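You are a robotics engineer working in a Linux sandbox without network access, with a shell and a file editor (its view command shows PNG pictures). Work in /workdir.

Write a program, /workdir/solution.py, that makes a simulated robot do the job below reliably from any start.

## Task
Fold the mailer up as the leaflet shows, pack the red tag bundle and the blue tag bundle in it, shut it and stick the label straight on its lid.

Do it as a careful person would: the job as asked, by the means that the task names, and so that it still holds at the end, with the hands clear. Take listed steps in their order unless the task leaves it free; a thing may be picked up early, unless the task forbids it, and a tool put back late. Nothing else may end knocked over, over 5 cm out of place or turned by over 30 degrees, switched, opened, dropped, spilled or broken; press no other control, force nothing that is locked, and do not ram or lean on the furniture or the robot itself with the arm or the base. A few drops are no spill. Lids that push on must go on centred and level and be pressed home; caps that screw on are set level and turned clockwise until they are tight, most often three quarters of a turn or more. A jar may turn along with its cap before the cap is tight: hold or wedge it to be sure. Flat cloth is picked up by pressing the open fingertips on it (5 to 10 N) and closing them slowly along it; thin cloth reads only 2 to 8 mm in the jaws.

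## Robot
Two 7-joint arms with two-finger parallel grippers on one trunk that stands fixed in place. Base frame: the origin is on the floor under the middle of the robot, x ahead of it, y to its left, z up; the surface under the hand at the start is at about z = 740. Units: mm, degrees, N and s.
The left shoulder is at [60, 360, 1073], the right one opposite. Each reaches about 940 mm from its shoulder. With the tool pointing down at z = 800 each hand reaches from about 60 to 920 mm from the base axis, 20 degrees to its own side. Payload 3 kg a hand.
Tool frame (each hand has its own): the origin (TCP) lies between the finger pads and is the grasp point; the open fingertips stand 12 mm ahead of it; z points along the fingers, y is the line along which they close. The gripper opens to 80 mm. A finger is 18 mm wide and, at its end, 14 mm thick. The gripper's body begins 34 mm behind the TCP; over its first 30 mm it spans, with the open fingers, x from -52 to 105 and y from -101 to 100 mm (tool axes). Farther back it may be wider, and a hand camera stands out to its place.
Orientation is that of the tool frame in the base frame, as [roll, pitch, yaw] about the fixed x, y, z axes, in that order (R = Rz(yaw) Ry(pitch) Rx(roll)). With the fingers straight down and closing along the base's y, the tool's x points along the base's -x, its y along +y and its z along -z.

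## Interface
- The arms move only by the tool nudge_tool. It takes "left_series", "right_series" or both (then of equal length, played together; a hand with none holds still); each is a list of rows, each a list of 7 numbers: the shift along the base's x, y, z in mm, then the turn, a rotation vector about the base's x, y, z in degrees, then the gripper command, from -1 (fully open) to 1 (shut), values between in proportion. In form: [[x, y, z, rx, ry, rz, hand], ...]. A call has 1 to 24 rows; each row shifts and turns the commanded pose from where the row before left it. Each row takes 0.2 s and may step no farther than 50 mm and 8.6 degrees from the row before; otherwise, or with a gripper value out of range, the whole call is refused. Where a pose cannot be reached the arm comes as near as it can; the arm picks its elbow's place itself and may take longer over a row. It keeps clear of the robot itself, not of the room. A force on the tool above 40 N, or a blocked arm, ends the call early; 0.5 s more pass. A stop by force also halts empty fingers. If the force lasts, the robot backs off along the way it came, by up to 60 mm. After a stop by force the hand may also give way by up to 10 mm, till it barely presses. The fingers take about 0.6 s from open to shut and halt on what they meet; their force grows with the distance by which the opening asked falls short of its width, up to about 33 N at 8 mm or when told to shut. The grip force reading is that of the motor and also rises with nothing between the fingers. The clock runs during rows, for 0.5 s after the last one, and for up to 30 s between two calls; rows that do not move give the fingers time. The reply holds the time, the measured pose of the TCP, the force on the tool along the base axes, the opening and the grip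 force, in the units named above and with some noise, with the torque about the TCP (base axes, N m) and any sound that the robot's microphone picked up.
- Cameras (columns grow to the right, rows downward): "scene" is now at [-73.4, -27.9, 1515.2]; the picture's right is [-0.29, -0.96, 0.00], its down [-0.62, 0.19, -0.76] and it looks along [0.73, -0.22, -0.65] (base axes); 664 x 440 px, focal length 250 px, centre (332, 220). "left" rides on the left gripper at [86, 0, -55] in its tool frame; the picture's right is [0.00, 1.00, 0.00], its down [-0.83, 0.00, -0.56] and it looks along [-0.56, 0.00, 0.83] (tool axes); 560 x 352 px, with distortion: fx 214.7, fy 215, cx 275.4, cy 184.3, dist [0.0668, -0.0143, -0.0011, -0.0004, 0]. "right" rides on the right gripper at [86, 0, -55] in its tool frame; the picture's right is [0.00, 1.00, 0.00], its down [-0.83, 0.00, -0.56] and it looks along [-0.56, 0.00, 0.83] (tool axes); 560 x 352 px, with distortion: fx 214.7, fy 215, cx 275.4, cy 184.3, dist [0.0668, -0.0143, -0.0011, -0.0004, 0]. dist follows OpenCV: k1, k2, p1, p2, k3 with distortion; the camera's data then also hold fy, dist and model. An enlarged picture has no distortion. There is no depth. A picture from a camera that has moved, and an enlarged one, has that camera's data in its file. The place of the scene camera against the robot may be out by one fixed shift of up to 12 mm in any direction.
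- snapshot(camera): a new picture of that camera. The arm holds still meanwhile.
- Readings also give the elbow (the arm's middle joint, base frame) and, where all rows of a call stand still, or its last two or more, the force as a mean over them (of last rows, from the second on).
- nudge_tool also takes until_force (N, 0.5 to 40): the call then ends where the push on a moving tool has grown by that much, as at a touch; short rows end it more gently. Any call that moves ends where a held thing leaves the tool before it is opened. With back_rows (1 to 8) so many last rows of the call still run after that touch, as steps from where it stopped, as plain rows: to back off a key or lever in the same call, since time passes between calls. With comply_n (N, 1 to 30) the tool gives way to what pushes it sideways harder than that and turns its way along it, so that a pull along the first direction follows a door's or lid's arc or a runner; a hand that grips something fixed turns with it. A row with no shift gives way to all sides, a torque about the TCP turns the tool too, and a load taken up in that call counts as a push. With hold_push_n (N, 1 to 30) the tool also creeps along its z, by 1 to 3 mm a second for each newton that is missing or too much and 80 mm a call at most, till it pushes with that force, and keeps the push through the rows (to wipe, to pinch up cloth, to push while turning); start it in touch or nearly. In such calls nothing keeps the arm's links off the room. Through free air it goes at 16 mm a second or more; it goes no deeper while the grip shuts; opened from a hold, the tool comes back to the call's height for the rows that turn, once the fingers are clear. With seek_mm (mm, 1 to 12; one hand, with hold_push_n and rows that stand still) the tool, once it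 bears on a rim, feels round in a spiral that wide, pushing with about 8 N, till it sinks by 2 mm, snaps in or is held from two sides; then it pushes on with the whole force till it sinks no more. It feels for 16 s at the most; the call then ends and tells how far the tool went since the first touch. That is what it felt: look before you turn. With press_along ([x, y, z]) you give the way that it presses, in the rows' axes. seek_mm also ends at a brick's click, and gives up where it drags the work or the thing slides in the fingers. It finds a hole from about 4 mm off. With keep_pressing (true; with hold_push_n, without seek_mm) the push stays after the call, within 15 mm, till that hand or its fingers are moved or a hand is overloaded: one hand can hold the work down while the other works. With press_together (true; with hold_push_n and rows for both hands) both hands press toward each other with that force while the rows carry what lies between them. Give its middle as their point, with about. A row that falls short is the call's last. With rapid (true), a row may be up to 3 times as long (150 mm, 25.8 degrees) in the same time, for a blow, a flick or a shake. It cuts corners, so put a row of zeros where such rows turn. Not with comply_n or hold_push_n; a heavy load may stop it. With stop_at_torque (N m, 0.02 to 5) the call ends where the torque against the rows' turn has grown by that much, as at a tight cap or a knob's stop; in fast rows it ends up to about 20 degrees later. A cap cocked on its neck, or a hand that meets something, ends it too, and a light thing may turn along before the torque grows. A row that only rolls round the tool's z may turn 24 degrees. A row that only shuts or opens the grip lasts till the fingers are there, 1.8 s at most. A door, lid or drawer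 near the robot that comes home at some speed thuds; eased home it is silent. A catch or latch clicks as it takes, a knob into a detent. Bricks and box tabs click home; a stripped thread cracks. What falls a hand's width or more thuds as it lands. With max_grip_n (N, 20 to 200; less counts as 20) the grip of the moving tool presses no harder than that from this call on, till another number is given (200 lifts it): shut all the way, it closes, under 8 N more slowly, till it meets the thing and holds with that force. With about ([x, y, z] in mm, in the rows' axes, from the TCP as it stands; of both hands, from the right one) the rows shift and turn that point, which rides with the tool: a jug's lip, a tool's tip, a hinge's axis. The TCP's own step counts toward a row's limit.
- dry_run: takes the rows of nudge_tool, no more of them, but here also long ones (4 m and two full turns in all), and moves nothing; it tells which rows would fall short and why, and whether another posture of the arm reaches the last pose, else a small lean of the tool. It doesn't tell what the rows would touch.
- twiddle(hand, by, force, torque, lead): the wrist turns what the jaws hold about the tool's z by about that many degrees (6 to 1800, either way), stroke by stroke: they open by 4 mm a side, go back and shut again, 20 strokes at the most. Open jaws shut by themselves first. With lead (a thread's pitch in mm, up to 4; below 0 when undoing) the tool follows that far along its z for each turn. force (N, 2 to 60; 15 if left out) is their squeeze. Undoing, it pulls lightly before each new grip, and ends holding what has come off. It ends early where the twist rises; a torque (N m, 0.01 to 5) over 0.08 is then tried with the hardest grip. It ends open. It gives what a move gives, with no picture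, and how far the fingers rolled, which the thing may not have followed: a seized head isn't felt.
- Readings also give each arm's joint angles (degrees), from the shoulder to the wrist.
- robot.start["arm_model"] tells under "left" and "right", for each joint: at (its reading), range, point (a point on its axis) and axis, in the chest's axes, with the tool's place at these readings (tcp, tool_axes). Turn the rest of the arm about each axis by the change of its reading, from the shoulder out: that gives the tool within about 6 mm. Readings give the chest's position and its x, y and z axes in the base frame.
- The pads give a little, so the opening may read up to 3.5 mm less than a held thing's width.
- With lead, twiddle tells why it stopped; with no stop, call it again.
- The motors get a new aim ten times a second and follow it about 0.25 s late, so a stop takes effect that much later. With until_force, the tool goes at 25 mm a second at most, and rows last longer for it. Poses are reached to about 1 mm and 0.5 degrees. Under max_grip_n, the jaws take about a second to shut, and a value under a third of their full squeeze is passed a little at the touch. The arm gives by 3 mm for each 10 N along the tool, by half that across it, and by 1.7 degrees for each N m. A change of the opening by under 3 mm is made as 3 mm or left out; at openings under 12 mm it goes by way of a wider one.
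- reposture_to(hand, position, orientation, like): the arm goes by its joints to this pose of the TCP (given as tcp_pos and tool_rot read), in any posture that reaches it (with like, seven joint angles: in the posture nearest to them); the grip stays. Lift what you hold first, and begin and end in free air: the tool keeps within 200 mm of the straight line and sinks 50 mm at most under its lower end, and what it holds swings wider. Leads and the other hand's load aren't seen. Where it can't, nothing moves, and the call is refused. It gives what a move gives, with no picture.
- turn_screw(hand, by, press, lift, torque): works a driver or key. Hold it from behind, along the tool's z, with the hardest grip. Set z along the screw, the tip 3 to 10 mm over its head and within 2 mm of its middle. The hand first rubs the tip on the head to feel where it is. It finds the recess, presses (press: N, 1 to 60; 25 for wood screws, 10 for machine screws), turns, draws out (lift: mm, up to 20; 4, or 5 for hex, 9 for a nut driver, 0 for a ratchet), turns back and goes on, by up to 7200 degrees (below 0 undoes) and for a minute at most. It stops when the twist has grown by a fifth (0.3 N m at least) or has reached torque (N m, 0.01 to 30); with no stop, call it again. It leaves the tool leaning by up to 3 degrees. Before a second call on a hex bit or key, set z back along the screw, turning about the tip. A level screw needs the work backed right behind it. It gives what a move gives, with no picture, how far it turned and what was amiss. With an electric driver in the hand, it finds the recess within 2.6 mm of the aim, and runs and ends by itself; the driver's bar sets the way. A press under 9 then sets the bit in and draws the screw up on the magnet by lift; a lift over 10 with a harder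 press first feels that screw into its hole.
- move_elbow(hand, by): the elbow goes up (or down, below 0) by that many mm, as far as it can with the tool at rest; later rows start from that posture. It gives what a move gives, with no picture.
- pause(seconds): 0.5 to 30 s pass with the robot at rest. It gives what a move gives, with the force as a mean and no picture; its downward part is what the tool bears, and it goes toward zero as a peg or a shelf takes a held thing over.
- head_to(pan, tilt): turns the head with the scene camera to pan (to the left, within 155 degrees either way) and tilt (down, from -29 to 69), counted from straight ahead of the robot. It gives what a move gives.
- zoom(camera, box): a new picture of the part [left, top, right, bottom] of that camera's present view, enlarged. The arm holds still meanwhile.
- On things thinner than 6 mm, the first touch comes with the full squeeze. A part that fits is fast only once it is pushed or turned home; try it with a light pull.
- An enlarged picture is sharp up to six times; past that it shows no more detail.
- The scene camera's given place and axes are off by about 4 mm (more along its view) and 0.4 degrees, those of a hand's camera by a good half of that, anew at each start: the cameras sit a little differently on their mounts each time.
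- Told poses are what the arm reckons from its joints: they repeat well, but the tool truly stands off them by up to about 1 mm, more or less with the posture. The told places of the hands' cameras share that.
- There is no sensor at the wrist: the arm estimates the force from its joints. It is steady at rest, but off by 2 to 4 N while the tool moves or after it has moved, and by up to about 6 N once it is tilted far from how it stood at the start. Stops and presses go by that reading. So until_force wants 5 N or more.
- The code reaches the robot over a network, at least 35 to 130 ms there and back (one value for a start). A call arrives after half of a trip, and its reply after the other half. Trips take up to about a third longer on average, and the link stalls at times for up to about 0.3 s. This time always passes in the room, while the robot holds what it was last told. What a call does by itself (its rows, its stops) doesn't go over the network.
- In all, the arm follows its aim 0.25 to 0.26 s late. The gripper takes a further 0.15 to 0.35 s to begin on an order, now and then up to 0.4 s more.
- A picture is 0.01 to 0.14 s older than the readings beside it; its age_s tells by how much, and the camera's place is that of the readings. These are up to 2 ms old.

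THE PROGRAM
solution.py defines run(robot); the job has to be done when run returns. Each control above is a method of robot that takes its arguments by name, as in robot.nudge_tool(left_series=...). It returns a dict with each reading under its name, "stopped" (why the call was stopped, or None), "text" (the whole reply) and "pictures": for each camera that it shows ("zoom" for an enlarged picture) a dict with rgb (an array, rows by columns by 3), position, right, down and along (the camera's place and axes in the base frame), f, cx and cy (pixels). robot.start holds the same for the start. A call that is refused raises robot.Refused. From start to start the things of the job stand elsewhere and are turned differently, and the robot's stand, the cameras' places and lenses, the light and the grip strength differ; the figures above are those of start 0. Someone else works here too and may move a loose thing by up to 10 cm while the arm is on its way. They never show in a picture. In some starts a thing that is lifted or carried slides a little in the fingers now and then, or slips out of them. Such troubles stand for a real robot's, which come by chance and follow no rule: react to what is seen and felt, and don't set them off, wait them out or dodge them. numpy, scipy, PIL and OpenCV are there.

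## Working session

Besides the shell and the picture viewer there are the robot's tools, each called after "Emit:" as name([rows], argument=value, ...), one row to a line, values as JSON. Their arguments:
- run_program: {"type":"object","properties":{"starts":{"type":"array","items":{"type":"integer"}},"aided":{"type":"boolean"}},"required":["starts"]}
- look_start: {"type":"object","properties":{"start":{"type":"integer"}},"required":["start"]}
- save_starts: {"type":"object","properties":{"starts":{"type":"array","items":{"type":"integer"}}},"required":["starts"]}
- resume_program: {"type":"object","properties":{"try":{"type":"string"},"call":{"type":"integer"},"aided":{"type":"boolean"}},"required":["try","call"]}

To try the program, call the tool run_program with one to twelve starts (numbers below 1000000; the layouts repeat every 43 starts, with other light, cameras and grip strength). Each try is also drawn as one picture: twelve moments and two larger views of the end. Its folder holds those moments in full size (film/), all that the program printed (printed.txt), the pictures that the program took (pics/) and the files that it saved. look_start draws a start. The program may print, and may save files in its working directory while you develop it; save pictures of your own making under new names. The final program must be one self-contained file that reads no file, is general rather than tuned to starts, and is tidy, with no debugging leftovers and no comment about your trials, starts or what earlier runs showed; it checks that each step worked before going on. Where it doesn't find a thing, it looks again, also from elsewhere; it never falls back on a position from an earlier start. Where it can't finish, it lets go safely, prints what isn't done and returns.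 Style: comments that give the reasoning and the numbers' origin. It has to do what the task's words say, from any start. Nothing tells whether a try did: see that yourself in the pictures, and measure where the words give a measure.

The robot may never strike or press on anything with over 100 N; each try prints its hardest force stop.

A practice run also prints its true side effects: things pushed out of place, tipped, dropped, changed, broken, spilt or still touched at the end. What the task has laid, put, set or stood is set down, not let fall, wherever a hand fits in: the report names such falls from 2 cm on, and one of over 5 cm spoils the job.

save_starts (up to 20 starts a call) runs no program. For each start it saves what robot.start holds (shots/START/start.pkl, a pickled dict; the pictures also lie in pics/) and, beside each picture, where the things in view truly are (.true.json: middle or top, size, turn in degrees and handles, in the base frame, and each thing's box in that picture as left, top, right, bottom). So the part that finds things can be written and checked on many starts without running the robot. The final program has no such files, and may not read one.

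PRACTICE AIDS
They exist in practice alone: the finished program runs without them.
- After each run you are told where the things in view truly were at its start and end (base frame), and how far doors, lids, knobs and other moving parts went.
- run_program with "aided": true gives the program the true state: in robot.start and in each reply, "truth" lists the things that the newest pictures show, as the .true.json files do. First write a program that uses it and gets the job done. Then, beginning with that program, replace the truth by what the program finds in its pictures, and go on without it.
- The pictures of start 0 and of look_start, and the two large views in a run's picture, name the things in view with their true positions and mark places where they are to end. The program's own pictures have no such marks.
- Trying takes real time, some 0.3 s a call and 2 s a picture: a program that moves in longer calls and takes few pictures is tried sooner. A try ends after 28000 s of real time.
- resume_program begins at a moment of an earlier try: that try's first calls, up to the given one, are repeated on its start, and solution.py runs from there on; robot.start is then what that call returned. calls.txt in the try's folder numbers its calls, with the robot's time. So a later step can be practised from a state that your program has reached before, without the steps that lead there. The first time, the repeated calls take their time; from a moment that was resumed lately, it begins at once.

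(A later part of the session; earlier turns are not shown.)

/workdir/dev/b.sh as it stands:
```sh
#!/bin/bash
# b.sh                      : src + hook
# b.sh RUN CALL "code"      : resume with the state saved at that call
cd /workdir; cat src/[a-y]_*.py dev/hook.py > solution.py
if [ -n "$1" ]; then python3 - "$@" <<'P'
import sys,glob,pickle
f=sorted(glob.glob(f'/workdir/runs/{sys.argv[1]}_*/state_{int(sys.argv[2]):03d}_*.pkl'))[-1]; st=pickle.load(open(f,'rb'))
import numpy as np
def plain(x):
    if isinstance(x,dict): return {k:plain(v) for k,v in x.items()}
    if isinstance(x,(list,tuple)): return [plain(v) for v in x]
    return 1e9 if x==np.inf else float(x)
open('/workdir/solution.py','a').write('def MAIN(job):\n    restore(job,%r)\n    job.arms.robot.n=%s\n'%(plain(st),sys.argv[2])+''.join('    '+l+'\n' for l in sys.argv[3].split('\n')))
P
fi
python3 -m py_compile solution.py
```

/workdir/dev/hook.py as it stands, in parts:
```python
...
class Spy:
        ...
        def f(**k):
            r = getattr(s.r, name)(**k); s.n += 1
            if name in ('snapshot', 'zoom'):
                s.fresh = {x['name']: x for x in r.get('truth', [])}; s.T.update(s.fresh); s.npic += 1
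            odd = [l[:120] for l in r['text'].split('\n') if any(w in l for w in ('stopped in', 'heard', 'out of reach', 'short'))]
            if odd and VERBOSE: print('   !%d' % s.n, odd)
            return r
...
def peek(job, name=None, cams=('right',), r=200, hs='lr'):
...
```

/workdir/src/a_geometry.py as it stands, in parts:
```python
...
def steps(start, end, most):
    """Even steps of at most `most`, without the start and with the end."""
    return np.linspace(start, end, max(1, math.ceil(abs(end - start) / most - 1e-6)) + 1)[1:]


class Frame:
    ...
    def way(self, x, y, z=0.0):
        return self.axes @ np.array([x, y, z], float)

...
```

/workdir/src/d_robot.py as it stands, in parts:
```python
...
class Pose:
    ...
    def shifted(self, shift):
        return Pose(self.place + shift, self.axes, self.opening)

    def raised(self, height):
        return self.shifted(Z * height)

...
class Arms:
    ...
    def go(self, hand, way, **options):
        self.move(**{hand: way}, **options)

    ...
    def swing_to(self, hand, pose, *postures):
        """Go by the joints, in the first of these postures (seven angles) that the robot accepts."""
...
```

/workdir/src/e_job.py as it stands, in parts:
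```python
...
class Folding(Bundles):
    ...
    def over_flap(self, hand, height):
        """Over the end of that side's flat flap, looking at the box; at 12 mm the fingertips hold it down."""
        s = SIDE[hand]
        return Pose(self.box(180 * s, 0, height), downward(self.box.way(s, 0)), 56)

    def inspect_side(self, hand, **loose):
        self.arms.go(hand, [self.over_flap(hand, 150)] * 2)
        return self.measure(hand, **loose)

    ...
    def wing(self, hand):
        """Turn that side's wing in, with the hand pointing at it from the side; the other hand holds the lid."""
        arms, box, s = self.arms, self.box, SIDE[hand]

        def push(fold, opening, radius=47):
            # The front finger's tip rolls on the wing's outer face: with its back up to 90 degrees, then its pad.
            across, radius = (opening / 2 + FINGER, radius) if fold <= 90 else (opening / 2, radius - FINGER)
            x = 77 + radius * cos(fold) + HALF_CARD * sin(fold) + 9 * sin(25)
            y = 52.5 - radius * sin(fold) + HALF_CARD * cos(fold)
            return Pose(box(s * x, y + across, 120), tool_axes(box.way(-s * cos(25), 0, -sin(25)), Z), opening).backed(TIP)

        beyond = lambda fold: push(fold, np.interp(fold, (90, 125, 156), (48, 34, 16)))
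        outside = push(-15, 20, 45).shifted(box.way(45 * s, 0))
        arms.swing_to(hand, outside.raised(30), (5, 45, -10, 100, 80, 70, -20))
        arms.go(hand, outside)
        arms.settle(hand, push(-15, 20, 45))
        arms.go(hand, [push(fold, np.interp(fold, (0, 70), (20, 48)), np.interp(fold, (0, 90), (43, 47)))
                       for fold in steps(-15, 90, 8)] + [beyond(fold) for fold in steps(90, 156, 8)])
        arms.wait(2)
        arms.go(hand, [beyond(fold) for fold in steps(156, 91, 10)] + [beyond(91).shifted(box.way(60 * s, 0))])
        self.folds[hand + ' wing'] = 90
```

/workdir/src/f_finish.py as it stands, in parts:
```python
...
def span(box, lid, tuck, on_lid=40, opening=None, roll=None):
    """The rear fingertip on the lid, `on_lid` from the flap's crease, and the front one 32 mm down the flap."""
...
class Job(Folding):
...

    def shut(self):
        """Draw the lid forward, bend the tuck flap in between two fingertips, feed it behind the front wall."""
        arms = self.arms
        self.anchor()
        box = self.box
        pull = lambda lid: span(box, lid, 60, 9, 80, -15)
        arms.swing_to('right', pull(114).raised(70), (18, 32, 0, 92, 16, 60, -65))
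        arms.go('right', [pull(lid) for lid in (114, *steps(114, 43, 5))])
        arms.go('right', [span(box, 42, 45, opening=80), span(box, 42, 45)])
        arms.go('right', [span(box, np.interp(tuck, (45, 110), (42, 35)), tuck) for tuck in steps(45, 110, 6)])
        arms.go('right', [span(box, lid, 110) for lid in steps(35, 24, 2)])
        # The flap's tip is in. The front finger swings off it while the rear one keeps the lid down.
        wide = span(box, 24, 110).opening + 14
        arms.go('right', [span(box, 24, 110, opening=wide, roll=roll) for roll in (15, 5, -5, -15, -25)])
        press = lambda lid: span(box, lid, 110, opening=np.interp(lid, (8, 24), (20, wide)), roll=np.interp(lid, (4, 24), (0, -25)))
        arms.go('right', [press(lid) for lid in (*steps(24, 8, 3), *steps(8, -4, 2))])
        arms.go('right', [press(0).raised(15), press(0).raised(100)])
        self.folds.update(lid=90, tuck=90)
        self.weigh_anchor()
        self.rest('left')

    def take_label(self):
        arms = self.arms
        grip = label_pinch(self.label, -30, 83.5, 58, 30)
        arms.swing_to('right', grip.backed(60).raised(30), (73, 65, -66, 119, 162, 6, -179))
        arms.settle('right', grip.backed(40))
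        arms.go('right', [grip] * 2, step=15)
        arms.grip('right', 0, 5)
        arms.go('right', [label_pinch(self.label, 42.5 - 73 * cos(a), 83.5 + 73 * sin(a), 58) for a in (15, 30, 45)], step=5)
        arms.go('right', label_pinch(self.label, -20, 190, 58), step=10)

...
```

View /workdir/runs/100_start9/film.png

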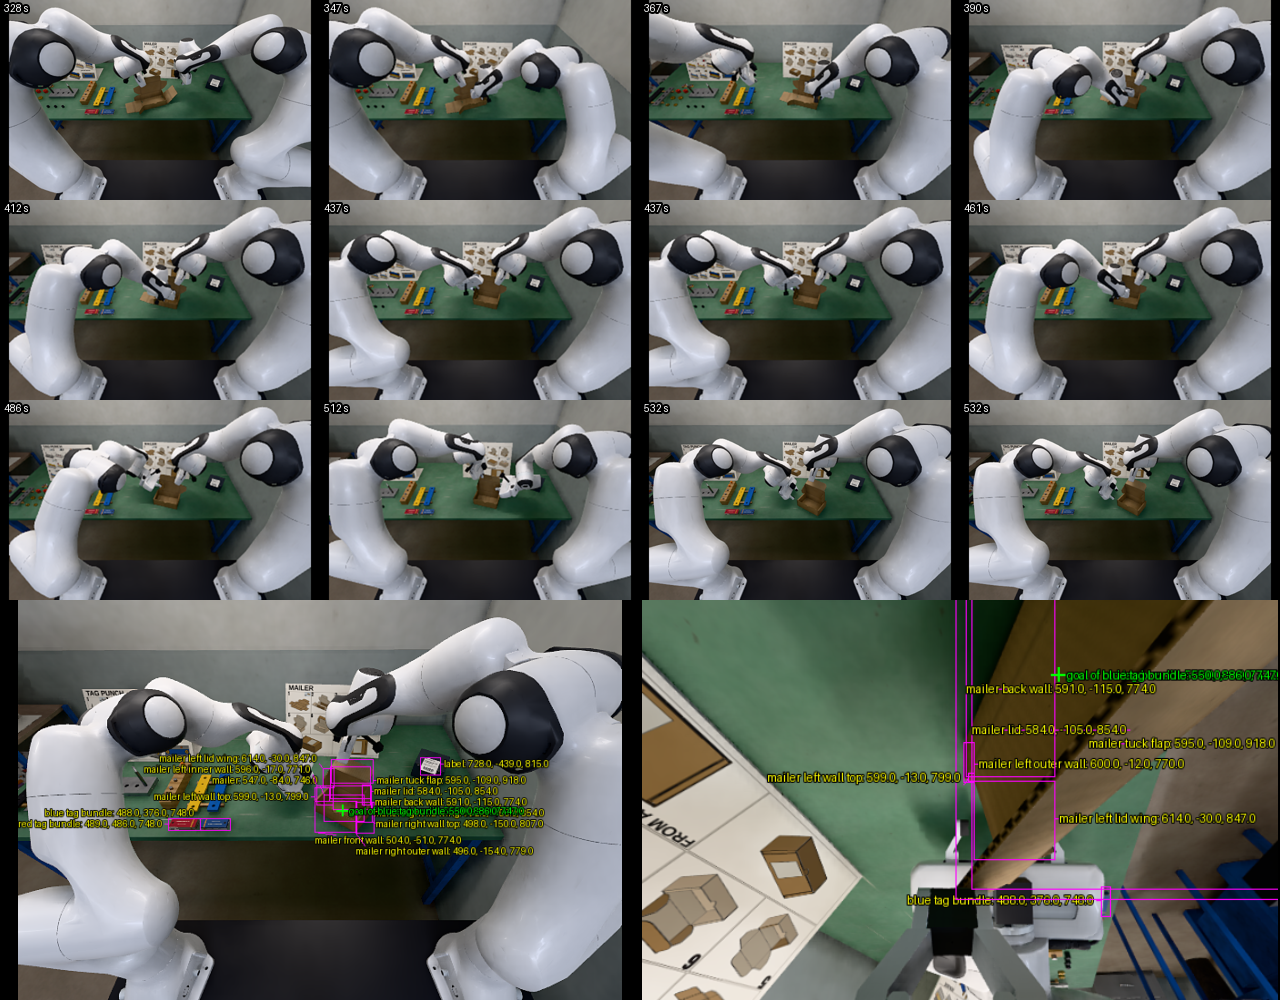

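```bash
cd /workdir; tail -16 runs/100_start9/calls.txt | cut -c1-200; cat dev/s4.py | cut -c1-240
```

```text
237 503.9 s reposture_to
238 505.2 s nudge_tool
239 506.4 s nudge_tool
240 512.2 s nudge_tool
241 514.8 s pause
242 517.3 s nudge_tool
243 520.5 s nudge_tool
244 521.8 s reposture_to
245 523.0 s nudge_tool
246 525.3 s nudge_tool
247 528.1 s reposture_to
248 529.4 s nudge_tool
249 531.6 s nudge_tool
250 531.8 s snapshot
251 532.1 s snapshot
252 532.4 s snapshot
def pack(b,G):
    b.M=G; R2=frame(-Z,G.d(0,-1)); OFF=30; ZG=19
    for n,x in(('red tag bundle',30),('blue tag bundle',-30)):
        if b.T: t=b.T[n]
        else: t=dict(centre=[b.xe+52,380 if x>0 else 490],yaw=90)
        a=90+wrap(2*(t['yaw']-90))/2; R=hand(a); p=np.array([*t['centre'][:2],740+ZG])+az(a)*OFF
        b.move(left=[(p+Z*130,R,70),(p,R,70)]); b.move(left=[(p,R,0)]*5,max_grip_n=20); mark(b,'grip',hs='l')
        q=lambda z,y=0:G(x,3-OFF+y,z)
        b.move(left=[(p+Z*110,),(G(-150,-110,120),R2),(q(100,-60),),(q(82,-40),),(q(82),),(q(40),)]); b.move(left=[(q(27.5),)]*2+[(q(27.5),R2,45)]*3,step=5); mark(b,'put',hs='l')
        b.move(left=[(q(80),),(q(100,-60),),(G(-150,-110,130),)],max_grip_n=200); mark(b,'packed','left',name='pack')
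def wing_pose(G,s,th,w,r=47,p=20,yaw=0,dx=0,dy=0):
    "front finger's tip rolls on the wing's outer face"
    c,n=np.array([cs(th)[0],-cs(th)[1]]),np.array([cs(th)[1],cs(th)[0]])
    e,r=(w/2+14,r) if th<=90 else (w/2,r-14)
    x,y=np.array([77+dx,50+dy])+r*c+1.25*n+[9*cs(p)[1],0]
    R=frame(G.d(-s*cs(p)[0],0,-cs(p)[1]),Z)
    return G(s*x,y+e,120)-R[:,2]*TIP,R,w
def wing(b,G,s,p=25):
    b.M=G; h='right' if s>0 else 'left'; go=lambda l,**k:b.move(**{h:l},**k)
    at=lambda th,w=50,**k:wing_pose(G,s,th,w,p=p,**k)
    q,R,w=at(-15,20,r=45); out=(q+G.d(45*s,0,0),R,w)
    posture(b,h,up(out,30),[5,45,-10,100,80,70,-20]); go([out,at(-15,20,r=45)]); b.sync([h]); mark(b,'behind',h,name='w0')
    go([at(t,np.interp(t,[0,70],[20,48]),r=np.interp(t,[0,90],[43,47])) for t in lin(-15,90,8)]); mark(b,'90',h,name='w1')
    go([at(t,np.interp(t,[90,125,156],[48,34,16])) for t in lin(90,156,8)]); mark(b,'156',h,name='w2'); wait(b,2)
    go([at(t,np.interp(t,[90,125,156],[48,34,16])) for t in lin(156,91,10)]+[(at(91,48)[0]+G.d(60*s,0,0),)]); mark(b,'wing',h,name='w3')
def anchor(G,s,z,lean=42,w=76):
    R=tool(G,(s,0),(s,0),lean)
    return G(89.6*s,0,z)-R[:,2]*TIP,R,w
def lid_points(phi,th):
    "tuck crease, and the directions of lid and tuck, as (y,z)"
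    dL=np.array([-cs(phi)[0],cs(phi)[1]]); d=np.array([-cs(phi-th)[0],cs(phi-th)[1]])
    return np.array([54,58.25])+104.6*dL,dL,d
def outer(d): return np.array([d[1],-d[0]])
def lid_pinch(G,s,phi,th,w=0,b=40,x=-20,pitch=10):
    C,dL,d=lid_points(phi,th); P=C+b*d
    return Flap(G(x*s,0,0),G.d(0,-1),G.d(-s,0)).pose(-P[0],P[1],90-phi+th,w,pitch=pitch)
def vee(G,s,phi,th,a,b,x=0,pitch=12,w=None,rho=None):
    "rear finger's tip on the lid a from the tuck's crease, front finger's tip on the tuck b from it"
    C,dL,d=lid_points(phi,th); A=C-a*dL+1.25*outer(dL); B=C+b*d+1.25*outer(d); v=A-B
    w=np.hypot(*v) if w is None else w; rho=np.degrees(np.arctan2(v[1],v[0])) if rho is None else rho
    return Flap(G(x*s,0,0),G.d(0,-1),G.d(-s,0)).pose(-A[0],A[1],rho,w,-w/2,TIP+9*np.tan(np.radians(pitch)),pitch=pitch)
def prefold(b,G,s,top=107,back=50):
    b.M=G; h,o=('right','left')[::s]; go=lambda l,**k:b.move(**{o:l},**k); hold=lambda l,**k:b.move(**{h:l},**k)
    posture(b,h,(anchor(G,s,130)[0]+G.d(40*s,0),anchor(G,s,0)[1]),[-5,46,29,105,35,40,-119]); hold([anchor(G,s,68)]*2); b.sync([h]); hold([anchor(G,s,48)]*2,step=3); mark(b,'anchor',h)
    at=lambda t,w=0,**k:lid_pinch(G,s,90+back*t/top,t,w,**k)
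    posture(b,o,at(0,b=110),[21,15,2,124,38,26,-82]); go([at(0,60,b=90),at(0,60)]); go([at(0)]*4); mark(b,'pinch',h)
    for t0,t1 in((0,50),(50,90),(90,top)): go([at(t) for t in lin(t0,t1,7)]); mark(b,'fold',h,name='f%d'%t1)
    wait(b,2)
    go([lid_pinch(G,s,np.interp(t,[62,top],[90,90+back]),t) for t in lin(top,62,7)]); mark(b,'back',h)
    go([lid_pinch(G,s,90,62,30)]*3+[lid_pinch(G,s,96,62,50,b=85)]); mark(b,'free',h,name='f0')
def close(b,G,s,T=110,A=40,B=32):
    b.M=G; h,o=('right','left')[::s]; go=lambda l,**k:b.move(**{o:l},**k); hold=lambda l,**k:b.move(**{h:l},**k)
    pull=lambda t:vee(G,s,t,60,9,B,w=80,rho=-15)
    posture(b,o,up(pull(114),70),[18,32,0,92,16,60,-65]); go([pull(114)]); mark(b,'behind',h,o[0])
    go([pull(t) for t in lin(114,43,5)]); mark(b,'43',h,o[0],name='c0')
    go([vee(G,s,42,45,A,B,w=80),vee(G,s,42,45,A,B)]); mark(b,'vee',h,name='c1')
    for t0,t1 in((45,75),(75,95),(95,T)): go([vee(G,s,np.interp(t,[45,T],[42,35]),t,A,B) for t in lin(t0,t1,6)]); mark(b,'tuck',h,name='v%d'%t1)
    go([vee(G,s,t,T,A,B) for t in lin(35,24,2)]); mark(b,'in',h,name='c2')
    p,R,w=vee(G,s,24,T,A,B); rho=22
    go([vee(G,s,24,T,A,B,w=w+14,rho=r) for r in(15,5,-5,-15,-25)]); mark(b,'let',h,name='c3')
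    top=lambda t:vee(G,s,t,T,A,B,w=np.interp(t,[8,24],[20,w+14]),rho=np.interp(t,[4,24],[0,-25]))
    go([top(t) for t in lin(24,8,3)]); mark(b,'8',h,o[0])
    go([top(t) for t in lin(8,-4,2)]); mark(b,'shut',h,o[0],name='c4')
    go([up(top(0),15),up(top(0),100)]); mark(b,'off',h,o[0],name='c5'); hold([anchor(G,s,70),anchor(G,s,160)]); wait(b,20); mark(b,'20s',h,o[0],name='c6')
```

```bash
cd /workdir; cat >> dev/hook.py <<'E'
def trace_all(job, cams=('left', 'right'), hs='lr'):
    n = [0]
    for name in ('move', 'swing_to'):
        def w(*a, f=getattr(job.arms, name), name=name, **k):
            try: f(*a, **k)
            finally:
                n[0] += 1; peek(job, 't%02d%s' % (n[0], name[0]), cams, hs=hs)
        setattr(job.arms, name, w)
E
dev/b.sh 100 243 "peek(job,'a',('left','right'))
trace_all(job)
job.crease_tuck()"
```

```text
(no output)
```

Emit:
resume_program(try="runs/100_start9", call=243, aided=true)

```text
start 9: the program ran to its end; ended at 534 s after 20 calls; force stops 1, the hardest at 40 N; side effects: order box flap is still touched; picture: runs/101_start9/film.png
truly, at the start (base frame, mm): mailer middle [561.0, -145.0, 741.0], turned -88.0 degrees; red tag bundle middle [630.0, 182.0, 748.0], turned -117.0 degrees; mailer inside top [565.0, -145.0, 743.0], turned -88.0 degrees; blue tag bundle middle [755.0, 134.0, 748.0], turned -159.0 degrees; label middle [728.0, -439.0, 815.0], turned -119.0 degrees; mailer right back ear middle [646.0, -251.0, 741.0], turned to 0.0 degrees (shut 90.0, open 0.0); mailer right wall top middle [566.0, -294.0, 741.0], turned to 0.0 degrees (shut 90.0, open 0.0); mailer right inner wall middle [567.0, -326.0, 741.0], turned to 0.0 degrees (shut 90.0, open 0.0); mailer right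 outer wall middle [565.0, -262.0, 741.0], turned to -0.0 degrees (shut 90.0, open 0.0); mailer right lid wing middle [728.0, -238.0, 741.0], turned to 0.0 degrees (shut 90.0, open 0.0); mailer right front ear middle [483.0, -257.0, 741.0], turned to -0.0 degrees (shut 90.0, open 0.0); mailer back wall middle [644.0, -143.0, 741.0], turned to -0.0 degrees (shut 90.0, open 0.0); label feeder middle [764.0, -458.0, 777.0], turned -119.0 degrees; mailer lid middle [724.0, -140.0, 741.0], turned to -0.0 degrees (shut 90.0, open 0.0); mailer left inner wall middle [555.0, 35.0, 741.0], turned to 0.0 degrees (shut 90.0, open 0.0); mailer front wall middle [479.0, -148.0, 741.0], turned to 0.0 degrees (shut 90.0, open 0.0)
truly, at the end (base frame, mm): mailer middle [547.0, -84.0, 742.0], turned -126.0 degrees; red tag bundle middle [489.0, 486.0, 748.0], turned -90.0 degrees; mailer inside top [550.0, -86.0, 743.0], turned -126.0 degrees; blue tag bundle middle [488.0, 376.0, 748.0], turned 90.0 degrees; label middle [728.0, -439.0, 815.0], turned -119.0 degrees; mailer left wall top middle [597.0, -15.0, 799.0], turned to 90.1 degrees (shut 90.0, open 0.0); mailer left outer wall middle [599.0, -12.0, 770.0], turned to 89.5 degrees (shut 90.0, open 0.0); mailer left inner wall middle [595.0, -18.0, 771.0], turned to 89.2 degrees (shut 90.0, open 0.0); mailer tuck flap middle [585.0, -111.0, 928.0], turned to -4.8 degrees (shut 90.0, open 0.0); mailer left lid wing middle [616.0, -38.0, 850.0], turned to 88.2 degrees (shut 90.0, open 0.0); mailer lid middle [587.0, -113.0, 851.0], turned to 2.6 degrees (shut 90.0, open 0.0); mailer front wall middle [503.0, -52.0, 770.0], turned to 89.9 degrees (shut 90.0, open 0.0); mailer back wall middle [590.0, -115.0, 770.0], turned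 to 91.1 degrees (shut 90.0, open 0.0); mailer right lid wing middle [524.0, -163.0, 850.0], turned to 88.8 degrees (shut 90.0, open 0.0); mailer right wall top middle [497.0, -153.0, 799.0], turned to 88.5 degrees (shut 90.0, open 0.0); mailer right outer wall middle [495.0, -155.0, 770.0], turned to 89.5 degrees (shut 90.0, open 0.0)
truly, parts that move: mailer right back ear turns from 90 (shut) to 0 (open) degrees: 0 at the start, 0 to 89.5 on the way, 89.5 at the end; mailer right wall top turns from 90 (shut) to 0 (open) degrees: 0 at the start, 0 to 89.8 on the way, 88.5 at the end; mailer right inner wall turns from 90 (shut) to 0 (open) degrees: 0 at the start, 0 to 90.7 on the way, 90.7 at the end; mailer right outer wall turns from 90 (shut) to 0 (open) degrees: -0 at the start, -0 to 90 on the way, 89.5 at the end; mailer right lid wing turns from 90 (shut) to 0 (open) degrees: 0 at the start, -1.5 to 158.3 on the way, 88.8 at the end; mailer right front ear turns from 90 (shut) to 0 (open) degrees: -0 at the start, -0 to 89.5 on the way, 89.5 at the end; mailer back wall turns from 90 (shut) to 0 (open) degrees: -0 at the start, -0 to 91.1 on the way, 91.1 at the end; mailer lid turns from 90 (shut) to 0 (open) degrees: -0 at the start, -0 to 5.1 on the way, 2.6 at the end
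  > a l [-221.5   48.   267.6] e[ 0.9 -0.4  0.5] F[-0.7 -0.8  1.1] w39.8 r [153.5  43.7 125.3] e[0.8 0.4 0.1] F[-0.2  0.4  0.3] w47.6 
       BW=91 FW=90 LIW=89 LLW=88 LWT=90 RFE=90 RIW=91 RLW=89 ROW=90 RWT=88 @-0.4,1.2,-1.0 t0
  > t01s l [-138.2    0.6  140. ] e[0. 0. 0.] F[-0.5  0.2 -0.4] w39.8 r [153.4  43.5 125.3] e[0.7 0.3 0.1] F[-1.   1.4  1.2] w47.6 
       LBE=90 LFE=90 LIW=89 LLW=88 LOW=90 LWT=90 RBE=90 RIW=91 RLW=89 ROW=90 RWT=88 @-0.4,1.2,-1.0 t0
  > t02m l [-97.5  -1.1  76.2] e[ 0.4 -1.1 -1. ] F[ 0.2  0.1 -0.5] w75.8 r [153.6  43.5 125.4] e[0.9 0.2 0.2] F[-0.8  1.3  1. ] w47.6 
       BW=91 FW=90 LBE=90 LFE=90 LIW=89 LLW=88 LOW=90 LWT=90 RLW=89 ROW=90 RWT=88 @-0.4,1.2,-1.0 t0
  > t03m l [-99.4   2.1  65.6] e[-1.6  2.1  8.4] F[-3.2 -5.5 19.2] w76.0 r [153.2  43.1 125.8] e[ 0.5 -0.2  0.6] F[-1.3  1.2  1.2] w47.6 
       BW=91 FW=90 LBE=90 LFE=90 LIW=89 LLW=88 LOW=90 LWT=90 RLW=89 ROW=90 RWT=88 @-0.4,1.2,-1.0 t0
  > t04s l [-98.2   0.7  57.5] e[-0.3  0.7  0.3] F[-1.3 -1.8 -0.5] w75.8 r [ 20.2  54.2 272.8] e[0. 0. 0.] F[1.3 1.3 0.8] w47.6 
       BW=91 FW=90 LBE=90 LFE=90 LIW=89 LLW=88 LOW=90 LWT=90 RIW=91 RLW=89 @45.1,-38.2,-19.0 t0
   !258 ['stopped in row 3 (right hand): the force on the tool passed its limit at 40 N (the readings are from after the stop); th']
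  > t05m l [-98.1   0.9  57.6] e[0. 0. 0.] F[-2.4 -0.7 -0.4] w75.8 r [ 20.1  53.6 227.4] e[0. 0. 0.] F[ 1.4 -1.1  4.2] w59.6 
       BW=91 FW=90 LBE=90 LFE=90 LIW=89 LLW=88 LOW=90 LWT=90 L=3 RIW=91 RLW=89 TF=-5 @45.1,-38.2,-19.0 t0
TROUBLE 260 the right hand stopped: stopped in row 3 (right hand): the force on the tool passed its limit at 40 N (the readings are from after the stop); the commanded pose is now the measured one [('crease_tuck', 1201)]
left [-98.1   0.9  57.6] [ 0.   2.5 -0.4] 75.8 [  -6.   48.   31.  104.   32.   38. -117.]
right [ 20.1  53.6 227.4] [-1.5 -1.   4.2] 59.6 [ 29.  20.  -5. 110.  14.  45. -58.]
BW=91 FW=90 LIW=89 LLW=88 LOW=90 LWT=90 L=3 RLW=89 ROW=90 RWT=88 TF=-5
BW=91 FW=90 LIW=89 LLW=88 LOW=90 LWT=90 L=3 RLW=89 ROW=90 RWT=88 TF=-5
BW=91 FW=90 LIW=89 LLW=88 LOW=90 LWT=90 L=3 RLW=89 ROW=90 RWT=88 TF=-5
```

```bash
cd /workdir; python3 - <<'E'
p='src/e_job.py'; s=open(p).read()
s=s.replace("""+ [beyond(91).shifted(box.way(60 * s, 0))])
""","""
                + [beyond(91).shifted(box.way(x * s, 0, z)) for x, z in ((60, 0), (90, 190))])
""").replace("steps(156, 91, 10)] \n","steps(156, 91, 10)]\n")
open(p,'w').write(s)
E
grep -n "steps(156, 91" -A2 src/e_job.py
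dev/b.sh 100 243 "job.arms.go('right', job.arms.aim['right'].shifted(job.box.way(30,0,190)))
go_on(job,'crease_tuck')"
```

```text
542:        arms.go(hand, [beyond(fold) for fold in steps(156, 91, 10)]
543-                + [beyond(91).shifted(box.way(x * s, 0, z)) for x, z in ((60, 0), (90, 190))])
544-        self.folds[hand + ' wing'] = 90
```

Emit:
resume_program(try="runs/100_start9", call=243, aided=true)

```text
start 9: the program ran to its end; ended at 631 s after 50 calls; force stops 0; side effects: none; picture: runs/102_start9/film.png
truly, at the start (base frame, mm): mailer middle [561.0, -145.0, 741.0], turned -88.0 degrees; red tag bundle middle [630.0, 182.0, 748.0], turned -117.0 degrees; mailer inside top [565.0, -145.0, 743.0], turned -88.0 degrees; blue tag bundle middle [755.0, 134.0, 748.0], turned -159.0 degrees; label middle [728.0, -439.0, 815.0], turned -119.0 degrees; mailer right back ear middle [646.0, -251.0, 741.0], turned to 0.0 degrees (shut 90.0, open 0.0); mailer right wall top middle [566.0, -294.0, 741.0], turned to 0.0 degrees (shut 90.0, open 0.0); mailer right inner wall middle [567.0, -326.0, 741.0], turned to 0.0 degrees (shut 90.0, open 0.0); mailer right outer wall middle [565.0, -262.0, 741.0], turned to -0.0 degrees (shut 90.0, open 0.0); mailer right lid wing middle [728.0, -238.0, 741.0], turned to 0.0 degrees (shut 90.0, open 0.0); mailer right front ear middle [483.0, -257.0, 741.0], turned to -0.0 degrees (shut 90.0, open 0.0); mailer back wall middle [644.0, -143.0, 741.0], turned to -0.0 degrees (shut 90.0, open 0.0); label feeder middle [764.0, -458.0, 777.0], turned -119.0 degrees; mailer lid middle [724.0, -140.0, 741.0], turned to -0.0 degrees (shut 90.0, open 0.0); mailer left inner wall middle [555.0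, 35.0, 741.0], turned to 0.0 degrees (shut 90.0, open 0.0); mailer front wall middle [479.0, -148.0, 741.0], turned to 0.0 degrees (shut 90.0, open 0.0)
truly, at the end (base frame, mm): mailer middle [602.0, -63.0, 741.0], turned -107.0 degrees; red tag bundle middle [612.0, -32.0, 751.0], turned -18.0 degrees; mailer inside top [606.0, -64.0, 743.0], turned -107.0 degrees; blue tag bundle middle [594.0, -88.0, 751.0], turned 162.0 degrees; label middle [728.0, -439.0, 815.0], turned -119.0 degrees; mailer tuck flap middle [554.0, -49.0, 866.0], turned to 47.8 degrees (shut 90.0, open 0.0); mailer lid middle [615.0, -67.0, 834.0], turned to 46.8 degrees (shut 90.0, open 0.0); mailer left lid wing middle [624.0, 11.0, 819.0], turned to 88.3 degrees (shut 90.0, open 0.0); mailer right lid wing middle [579.0, -137.0, 819.0], turned to 89.1 degrees (shut 90.0, open 0.0); mailer left wall top middle [627.0, 18.0, 799.0], turned to 90.0 degrees (shut 90.0, open 0.0); mailer front wall middle [551.0, -47.0, 770.0], turned to 90.9 degrees (shut 90.0, open 0.0); mailer right wall top middle [577.0, -145.0, 799.0], turned to 88.5 degrees (shut 90.0, open 0.0); mailer left inner wall middle [626.0, 15.0, 771.0], turned to 89.3 degrees (shut 90.0, open 0.0); mailer left outer wall middle [628.0, 22.0, 770.0], turned to 89.5 degrees (shut 90.0, open 0.0); mailer right outer wall middle [577.0, -148.0, 770.0], turned to 89.5 degrees (shut 90.0, open 0.0); hole punch middle [585.0, 570.0, 770.0], turned -90.0 degrees
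truly, parts that move: mailer right back ear turns from 90 (shut) to 0 (open) degrees: 0 at the start, 0 to 0 on the way, 0 at the end; mailer right wall top turns from 90 (shut) to 0 (open) degrees: 0 at the start, 0 to 88.5 on the way, 88.5 at the end; mailer right inner wall turns from 90 (shut) to 0 (open) degrees: 0 at the start, 0 to 90.7 on the way, 90.7 at the end; mailer right outer wall turns from 90 (shut) to 0 (open) degrees: -0 at the start, -0 to 89.5 on the way, 89.5 at the end; mailer right lid wing turns from 90 (shut) to 0 (open) degrees: 0 at the start, 0 to 89.2 on the way, 89.1 at the end; mailer right front ear turns from 90 (shut) to 0 (open) degrees: -0 at the start, -0 to 89.5 on the way, 89.5 at the end; mailer back wall turns from 90 (shut) to 0 (open) degrees: -0 at the start, -0 to 91.4 on the way, 91.3 at the end; mailer lid turns from 90 (shut) to 0 (open) degrees: -0 at the start, -46.3 to 86.7 on the way, 46.8 at the end
256 crease_tuck q [ -4. -21.   2. 147.   1.  54.  -2.]
  261 take_bundle b -2.1,0.2,-0.3 w38.8
266 pack b
  271 take_bundle r -1.3,-0.2,0.2 w37.4
276 pack r
289 shut q [ 27.  18.   4. 122.  14.  32. -54.]
TROUBLE 289 the right arm cannot get there: it found no way there; nothing moved [('go_on', 1376), ('take_label', 1238), ('swing_to', 592)]
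left [-462.8 -273.8  290.4] [ 1.8 -0.6 -1.2] 76.6 [-17. -18.   2. 145.   1.  54. -16.]
right [ -1.  -20.6 173.4] [ 0.1 -1.   0.6] 19.7 [ 27.  18.   4. 122.  14.  32. -54.]
BW=91 FW=91 LFE=90 LIW=89 LLW=88 LOW=90 LWT=90 L=47 RLW=89 RWT=88 TF=48
BW=91 FW=91 LFE=90 LIW=89 LLW=88 LOW=90 LWT=90 L=47 RLW=89 RWT=88 TF=48
FW=91 LIW=89 LLW=88 LOW=90 LWT=90 L=47 RLW=89 ROW=90 RWT=88 TF=48
```

```bash
cd /workdir; dev/b.sh 102 276 "peek(job,'a',('scene',))
trace_all(job,('scene','left'))
job.shut()"
```

```text
(no output)
```

Emit:
resume_program(try="runs/102_start9", call=276, aided=true)

```text
start 9: the program ran to its end; ended at 638 s after 41 calls; force stops 0; side effects: none; picture: runs/103_start9/film.png
truly, at the start (base frame, mm): mailer middle [561.0, -145.0, 741.0], turned -88.0 degrees; red tag bundle middle [630.0, 182.0, 748.0], turned -117.0 degrees; mailer inside top [565.0, -145.0, 743.0], turned -88.0 degrees; blue tag bundle middle [755.0, 134.0, 748.0], turned -159.0 degrees; label middle [728.0, -439.0, 815.0], turned -119.0 degrees; mailer right back ear middle [646.0, -251.0, 741.0], turned to 0.0 degrees (shut 90.0, open 0.0); mailer right wall top middle [566.0, -294.0, 741.0], turned to 0.0 degrees (shut 90.0, open 0.0); mailer right inner wall middle [567.0, -326.0, 741.0], turned to 0.0 degrees (shut 90.0, open 0.0); mailer right outer wall middle [565.0, -262.0, 741.0], turned to -0.0 degrees (shut 90.0, open 0.0); mailer right lid wing middle [728.0, -238.0, 741.0], turned to 0.0 degrees (shut 90.0, open 0.0); mailer right front ear middle [483.0, -257.0, 741.0], turned to -0.0 degrees (shut 90.0, open 0.0); mailer back wall middle [644.0, -143.0, 741.0], turned to -0.0 degrees (shut 90.0, open 0.0); label feeder middle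 [764.0, -458.0, 777.0], turned -119.0 degrees; mailer lid middle [724.0, -140.0, 741.0], turned to -0.0 degrees (shut 90.0, open 0.0); mailer left inner wall middle [555.0, 35.0, 741.0], turned to 0.0 degrees (shut 90.0, open 0.0); mailer front wall middle [479.0, -148.0, 741.0], turned to 0.0 degrees (shut 90.0, open 0.0)
truly, at the end (base frame, mm): mailer middle [601.0, -62.0, 741.0], turned -107.0 degrees; label middle [728.0, -439.0, 815.0], turned -119.0 degrees; mailer lid middle [601.0, -63.0, 796.0], turned to 91.5 degrees (shut 90.0, open 0.0); mailer left wall top middle [626.0, 19.0, 799.0], turned to 90.0 degrees (shut 90.0, open 0.0); mailer tuck flap middle [552.0, -47.0, 769.0], turned to 88.0 degrees (shut 90.0, open 0.0); mailer front wall middle [549.0, -46.0, 770.0], turned to 89.3 degrees (shut 90.0, open 0.0); mailer right wall top middle [576.0, -144.0, 799.0], turned to 88.5 degrees (shut 90.0, open 0.0); mailer left lid wing middle [624.0, 11.0, 776.0], turned to 88.9 degrees (shut 90.0, open 0.0); mailer left inner wall middle [624.0, 15.0, 771.0], turned to 89.3 degrees (shut 90.0, open 0.0); mailer back wall middle [652.0, -78.0, 770.0], turned to 90.8 degrees (shut 90.0, open 0.0); mailer right lid wing middle [579.0, -137.0, 776.0], turned to 89.1 degrees (shut 90.0, open 0.0); mailer left outer wall middle [627.0, 22.0, 770.0], turned to 89.5 degrees (shut 90.0, open 0.0); mailer right inner wall middle [577.0, -140.0, 771.0], turned to 90.8 degrees (shut 90.0, open 0.0); mailer right front ear middle [546.0, -135.0, 769.0], turned to 89.5 degrees (shut 90.0, open 0.0); mailer right outer wall middle [575.0, -147.0, 770.0], turned to 89.5 degrees (shut 90.0, open 0.0); hole punch middle [585.0, 570.0, 770.0], turned -90.0 degrees
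truly, parts that move: mailer right back ear turns from 90 (shut) to 0 (open) degrees: 0 at the start, 0 to 0 on the way, 0 at the end; mailer right wall top turns from 90 (shut) to 0 (open) degrees: 0 at the start, 0 to 88.5 on the way, 88.5 at the end; mailer right inner wall turns from 90 (shut) to 0 (open) degrees: 0 at the start, 0 to 90.8 on the way, 90.8 at the end; mailer right outer wall turns from 90 (shut) to 0 (open) degrees: -0 at the start, -0 to 89.5 on the way, 89.5 at the end; mailer right lid wing turns from 90 (shut) to 0 (open) degrees: 0 at the start, 0 to 89.2 on the way, 89.1 at the end; mailer right front ear turns from 90 (shut) to 0 (open) degrees: -0 at the start, -0 to 89.5 on the way, 89.5 at the end; mailer back wall turns from 90 (shut) to 0 (open) degrees: -0 at the start, -0 to 91.4 on the way, 90.8 at the end; mailer lid turns from 90 (shut) to 0 (open) degrees: -0 at the start, -46.3 to 91.5 on the way, 91.5 at the end
 -0.7  0.1] F[0.1 0.8 0.8] w49.9 
       BW=91 FW=90 LBE=90 LFE=90 LIW=89 LLW=88 LOW=90 LWT=90 L=-11 RIW=91 TF=58 @3.4,2.4,-0.0 t0
  > t04s l [-99.4   0.8  62.5] e[-1.6  0.8  5.3] F[-2.1 -1.6 13. ] w76.6 r [ -0.3  58.7 239.3] e[0. 0. 0.] F[1.7 0.6 0.2] w49.9 
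       BW=91 FW=90 LBE=90 LFE=90 LIW=89 LLW=88 LOW=90 LWT=90 L=-11 RLW=89 TF=58 @3.4,2.4,-0.0 t0
  > t05m l [-99.3   0.8  62.4] e[-1.5  0.8  5.2] F[-2.6 -1.4 12.3] w76.4 r [  0.6 -50.  148.8] e[ 0.6 -0.   0.3] F[1.1 0.4 1.7] w80.0 
       BW=91 FW=90 LBE=90 LFE=90 LIW=89 LLW=89 LOW=90 LWT=90 L=46 RLW=89 TF=58 @3.4,2.4,-0.0 t0
  > t06m l [-99.    1.   61.9] e[-1.1  1.   4.7] F[-2.8 -1.4 10.6] w76.4 r [ -0.  -18.3 129.2] e[-0.   0.8  0.9] F[-1.1  1.1  3.4] w67.8 
       FW=90 LBE=90 LFE=90 LIW=89 LLW=89 LOW=90 LWT=90 L=46 RLW=89 RWT=88 TF=58 @4.9,0.8,-1.0 t0
  > t07m l [-98.6   0.9  61.9] e[-0.8  0.9  4.7] F[-1.5 -0.5  9.8] w76.6 r [  0.3 -23.7 107.4] e[ 0.3 -1.1  1.4] F[-0.2 -2.5  3.5] w44.2 
       FW=90 LBE=90 LFE=90 LIW=89 LLW=88 LOW=90 LWT=90 L=56 RLW=89 RWT=88 TF=105 @5.9,1.1,-1.0 t0
  > t08m l [-98.5   0.9  61.8] e[-0.7  0.9  4.6] F[-1.5  0.2  8.9] w76.6 r [  0.  -31.4  91.6] e[ 0.  -1.2  1.1] F[ 2.3 -2.5  2.6] w44.2 
       FW=90 LBE=90 LFE=90 LIW=89 LLW=89 LOW=90 LWT=90 L=66 RLW=89 RWT=88 TF=105 @5.9,1.1,-1.0 t0
  > t09m l [-98.7   0.8  61.5] e[-0.9  0.8  4.3] F[-2.  -0.6  8.3] w76.4 r [  0.3 -24.7 111.2] e[ 0.3 -0.   0.4] F[ 0.8  0.4 -0.3] w58.1 
       FW=89 LBE=90 LFE=90 LIW=89 LLW=89 LOW=90 LWT=90 L=66 RLW=89 RWT=88 TF=104 @5.9,1.1,-1.0 t0
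  > t10m l [-97.6  -0.5  57.4] e[ 0.3 -0.5  0.2] F[-0.9  1.3  0.5] w76.6 r [  0.3 -20.1  71.2] e[0.3 0.4 1.9] F[ 1.5 -1.5  6.2] w19.3 
       BW=91 FW=89 LBE=90 LFE=90 LIW=89 LLW=89 LOW=90 LWT=90 L=92 RLW=89 TF=88 @8.2,7.0,-0.0 t0
  > t11m l [-97.6  -0.3  57.1] e[ 0.2 -0.3 -0.1] F[-0.2  0.9  0.1] w76.6 r [  0.9 -20.2 173.4] e[ 0.9  0.4 -0.4] F[ 1.7  0.7 -0.1] w19.6 
       BW=91 FW=89 LBE=90 LFE=90 LIW=89 LLW=89 LOW=90 LWT=90 L=92 RWT=88 TF=88 @8.2,7.0,-0.0 t0
  > t12m l [-98.3  -0.5 168.9] e[-0.5 -0.5 -0.3] F[-1.2 -1.3 -1.7] w76.6 r [  0.4 -20.1 173.8] e[0.4 0.5 0. ] F[1.7 1.8 0.5] w19.6 
       BW=91 FW=89 LBE=90 LFE=90 LIW=89 LLW=89 LOW=90 LWT=90 L=92 RWT=88 TF=88 @8.2,7.0,-0.0 t0
  > t13s l [-462.8 -274.   290.2] e[0. 0. 0.] F[-1.   0.2 -0.1] w76.6 r [  0.4 -20.1 173.8] e[0.4 0.5 0. ] F[-1.2  1.8  0.3] w19.6 
       BW=91 FW=89 LFE=90 LIW=89 LLW=89 LOW=90 LWT=90 L=92 RLW=89 RWT=88 TF=88 @8.2,7.0,-0.0 t0
317 shut q [ 26.  18.   4. 122.  14.  32. -55.]
```

```bash
cd /workdir; python3 - <<'E'
p='src/f_finish.py'; s=open(p).read()
old=s[s.index("    def shut(self):"):s.index("    def take_label(self):")]
new='''    def shut(self):
        """Draw the lid forward, bend the tuck flap in between two fingertips, feed it behind the front wall."""
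        arms = self.arms
        self.inspect_side('right', lid=10, tuck=10)
        box, bent = self.box, 120
        pull = lambda lid: span(box, lid, 60, 9, 80, -15)
        arms.go('right', self.over_flap('right', 290))
        arms.swing_to('right', pull(114).raised(70), (18, 32, 0, 92, 16, 60, -65))
        arms.go('right', [pull(lid) for lid in (114, *steps(114, 43, 5))])
        arms.go('right', [span(box, 42, 45, opening=80), span(box, 42, 45)])
        arms.go('right', [span(box, np.interp(tuck, (45, bent), (42, 35)), tuck) for tuck in steps(45, bent, 6)])
        arms.go('right', [span(box, lid, bent) for lid in steps(35, 24, 2)])
        # The flap's tip is in. The front finger swings off it while the rear one keeps the lid down.
        wide = span(box, 24, 110).opening + 14
        arms.go('right', [span(box, 24, bent, opening=wide, roll=roll) for roll in (15, 5, -5, -15, -25)])
        press = lambda lid: span(box, lid, 110, opening=np.interp(lid, (8, 24), (20, wide)), roll=np.interp(lid, (4, 24), (0, -25)))
        arms.go('right', [press(lid) for lid in (*steps(24, 8, 3), *steps(8, -4, 2))])
        arms.go('right', [press(0).raised(15), press(0).raised(100)])
        self.folds.update(lid=90, tuck=90)

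'''
s=s.replace(old,new)
open(p,'w').write(s)
E
dev/b.sh 102 276 "job.rest('left')
trace_all(job,('scene',),'r')
job.shut()
job.arms.wait(30)
peek(job,'end',('scene','right'),hs='')"
```

```text
(no output)
```

Emit:
resume_program(try="runs/102_start9", call=276, aided=true)

```text
start 9: the program ran to its end; ended at 615 s after 16 calls; force stops 1, the hardest at 40 N; side effects: order box flap is still touched; picture: runs/104_start9/film.png
truly, at the start (base frame, mm): mailer middle [561.0, -145.0, 741.0], turned -88.0 degrees; red tag bundle middle [630.0, 182.0, 748.0], turned -117.0 degrees; mailer inside top [565.0, -145.0, 743.0], turned -88.0 degrees; blue tag bundle middle [755.0, 134.0, 748.0], turned -159.0 degrees; label middle [728.0, -439.0, 815.0], turned -119.0 degrees; mailer right back ear middle [646.0, -251.0, 741.0], turned to 0.0 degrees (shut 90.0, open 0.0); mailer right wall top middle [566.0, -294.0, 741.0], turned to 0.0 degrees (shut 90.0, open 0.0); mailer right inner wall middle [567.0, -326.0, 741.0], turned to 0.0 degrees (shut 90.0, open 0.0); mailer right outer wall middle [565.0, -262.0, 741.0], turned to -0.0 degrees (shut 90.0, open 0.0); mailer right lid wing middle [728.0, -238.0, 741.0], turned to 0.0 degrees (shut 90.0, open 0.0); mailer right front ear middle [483.0, -257.0, 741.0], turned to -0.0 degrees (shut 90.0, open 0.0); mailer back wall middle [644.0, -143.0, 741.0], turned to -0.0 degrees (shut 90.0, open 0.0); label feeder middle [764.0, -458.0, 777.0], turned -119.0 degrees; mailer lid middle [724.0, -140.0, 741.0], turned to -0.0 degrees (shut 90.0, open 0.0); mailer left inner wall middle [555.0, 35.0, 741.0], turned to 0.0 degrees (shut 90.0, open 0.0); mailer front wall middle [479.0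, -148.0, 741.0], turned to 0.0 degrees (shut 90.0, open 0.0)
truly, at the end (base frame, mm): mailer middle [537.0, -36.0, 741.0], turned -110.0 degrees; red tag bundle middle [549.0, -6.0, 751.0], turned -21.0 degrees; mailer inside top [540.0, -37.0, 743.0], turned -110.0 degrees; blue tag bundle middle [529.0, -62.0, 751.0], turned 159.0 degrees; label middle [728.0, -439.0, 815.0], turned -119.0 degrees; mailer tuck flap middle [564.0, -46.0, 911.0], turned to 71.4 degrees (shut 90.0, open 0.0); mailer lid middle [586.0, -54.0, 851.0], turned to -1.6 degrees (shut 90.0, open 0.0); mailer left lid wing middle [593.0, 26.0, 852.0], turned to 88.1 degrees (shut 90.0, open 0.0); mailer right lid wing middle [541.0, -120.0, 852.0], turned to 89.0 degrees (shut 90.0, open 0.0); mailer back wall middle [587.0, -54.0, 770.0], turned to 91.3 degrees (shut 90.0, open 0.0); mailer left wall top middle [565.0, 44.0, 799.0], turned to 90.1 degrees (shut 90.0, open 0.0); mailer right wall top middle [508.0, -116.0, 799.0], turned to 88.5 degrees (shut 90.0, open 0.0); mailer front wall middle [486.0, -18.0, 770.0], turned to 89.9 degrees (shut 90.0, open 0.0); mailer left inner wall middle [564.0, 41.0, 771.0], turned to 89.2 degrees (shut 90.0, open 0.0); mailer right inner wall middle [509.0, -112.0, 771.0], turned to 90.7 degrees (shut 90.0, open 0.0); mailer left back ear middle [593.0, 34.0, 768.0], turned to 89.5 degrees (shut 90.0, open 0.0)
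truly, parts that move: mailer right back ear turns from 90 (shut) to 0 (open) degrees: 0 at the start, 0 to 0 on the way, 0 at the end; mailer right wall top turns from 90 (shut) to 0 (open) degrees: 0 at the start, 0 to 88.5 on the way, 88.5 at the end; mailer right inner wall turns from 90 (shut) to 0 (open) degrees: 0 at the start, 0 to 90.7 on the way, 90.7 at the end; mailer right outer wall turns from 90 (shut) to 0 (open) degrees: -0 at the start, -0 to 89.5 on the way, 89.5 at the end; mailer right lid wing turns from 90 (shut) to 0 (open) degrees: 0 at the start, 0 to 89.1 on the way, 89 at the end; mailer right front ear turns from 90 (shut) to 0 (open) degrees: -0 at the start, -0 to 89.5 on the way, 89.5 at the end; mailer back wall turns from 90 (shut) to 0 (open) degrees: -0 at the start, -0 to 91.3 on the way, 91.3 at the end; mailer lid turns from 90 (shut) to 0 (open) degrees: -0 at the start, -10.6 to 3.4 on the way, -1.6 at the end
  > t01m r [179.4  -0.2 149.7] e[-0.6 -0.2 -0.3] F[ 0.9 -0.  -0.1] w55.9 
       BW=91 FW=90 LLW=88 LWT=90 L=-11 RFE=90 RIW=91 RLW=89 ROW=90 RWT=88 TF=58 @3.4,2.4,-0.0 t0
  281 measure r err -0.1,1.1,-0.7 n151 b0.00 L~-11 T~59 | BW=91 FW=90 LLW=88 LWT=90 L=-11 RFE=90 RIW=91 RLW=89 ROW=90 RWT=88 TF=58
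  > t02m r [180.    0.1 290. ] e[-0.   0.1  0. ] F[-0.   0.4  0.1] w55.9 
       BW=91 FW=90 LLW=88 L=-11 RFE=90 RIW=91 RLW=89 ROW=90 RWT=88 TF=58 @-0.1,1.1,-0.7 t0
  > t03s r [ -0.1  58.7 239.1] e[0. 0. 0.] F[ 0.2 -0.   0.5] w55.9 
       BW=91 LIW=89 LLW=88 LOW=90 LWT=90 L=-11 RIW=91 RLW=89 ROW=90 RWT=88 TF=58 @-0.1,1.1,-0.7 t0
  > t04m r [  0.1 -49.5 149.4] e[0.1 0.5 0.9] F[1.5 1.4 1.7] w79.9 
       BW=91 FW=90 LIW=89 LLW=88 LWT=90 L=3 RIW=91 RLW=89 ROW=90 RWT=88 TF=61 @-2.1,-63.1,-3.7 t0
   !288 ['stopped in row 2 (right hand): the force on the tool passed its limit at 40 N (the readings are from after the stop); th']
  > t05m r [ -0.5 -36.6 141.3] e[0. 0. 0.] F[1.3 1.2 2. ] w67.9 
       BW=91 FW=90 LIW=89 LLW=88 LOW=90 LWT=90 RIW=91 RLW=89 RWT=88 TF=72 @-2.1,-63.1,-3.7 t0
TROUBLE 289 the right hand stopped: stopped in row 2 (right hand): the force on the tool passed its limit at 40 N (the readings are from after the stop); the commanded pose is now the measured one [('shut', 1223)]
left [-468.9 -269.5  290.2] [-0.4  1.2 -0.4] 44.5 [-17. -18.   2. 145.   1.  54. -16.]
right [ -0.5 -36.6 141.3] [ 0.8 -1.6  2. ] 67.9 [ 20.  25.   8. 114.  24.  48. -61.]
BW=91 FW=90 LIW=89 LLW=88 LOW=90 LWT=90 RIW=91 RLW=89 RWT=88 TF=71
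BW=91 FW=90 LIW=89 LLW=88 LOW=90 LWT=90 RIW=91 RLW=89 RWT=88 TF=71
BW=91 FW=90 LBE=90 LIW=89 LLW=88 LWT=90 RIW=91 RLW=89 RWT=88 TF=71
```

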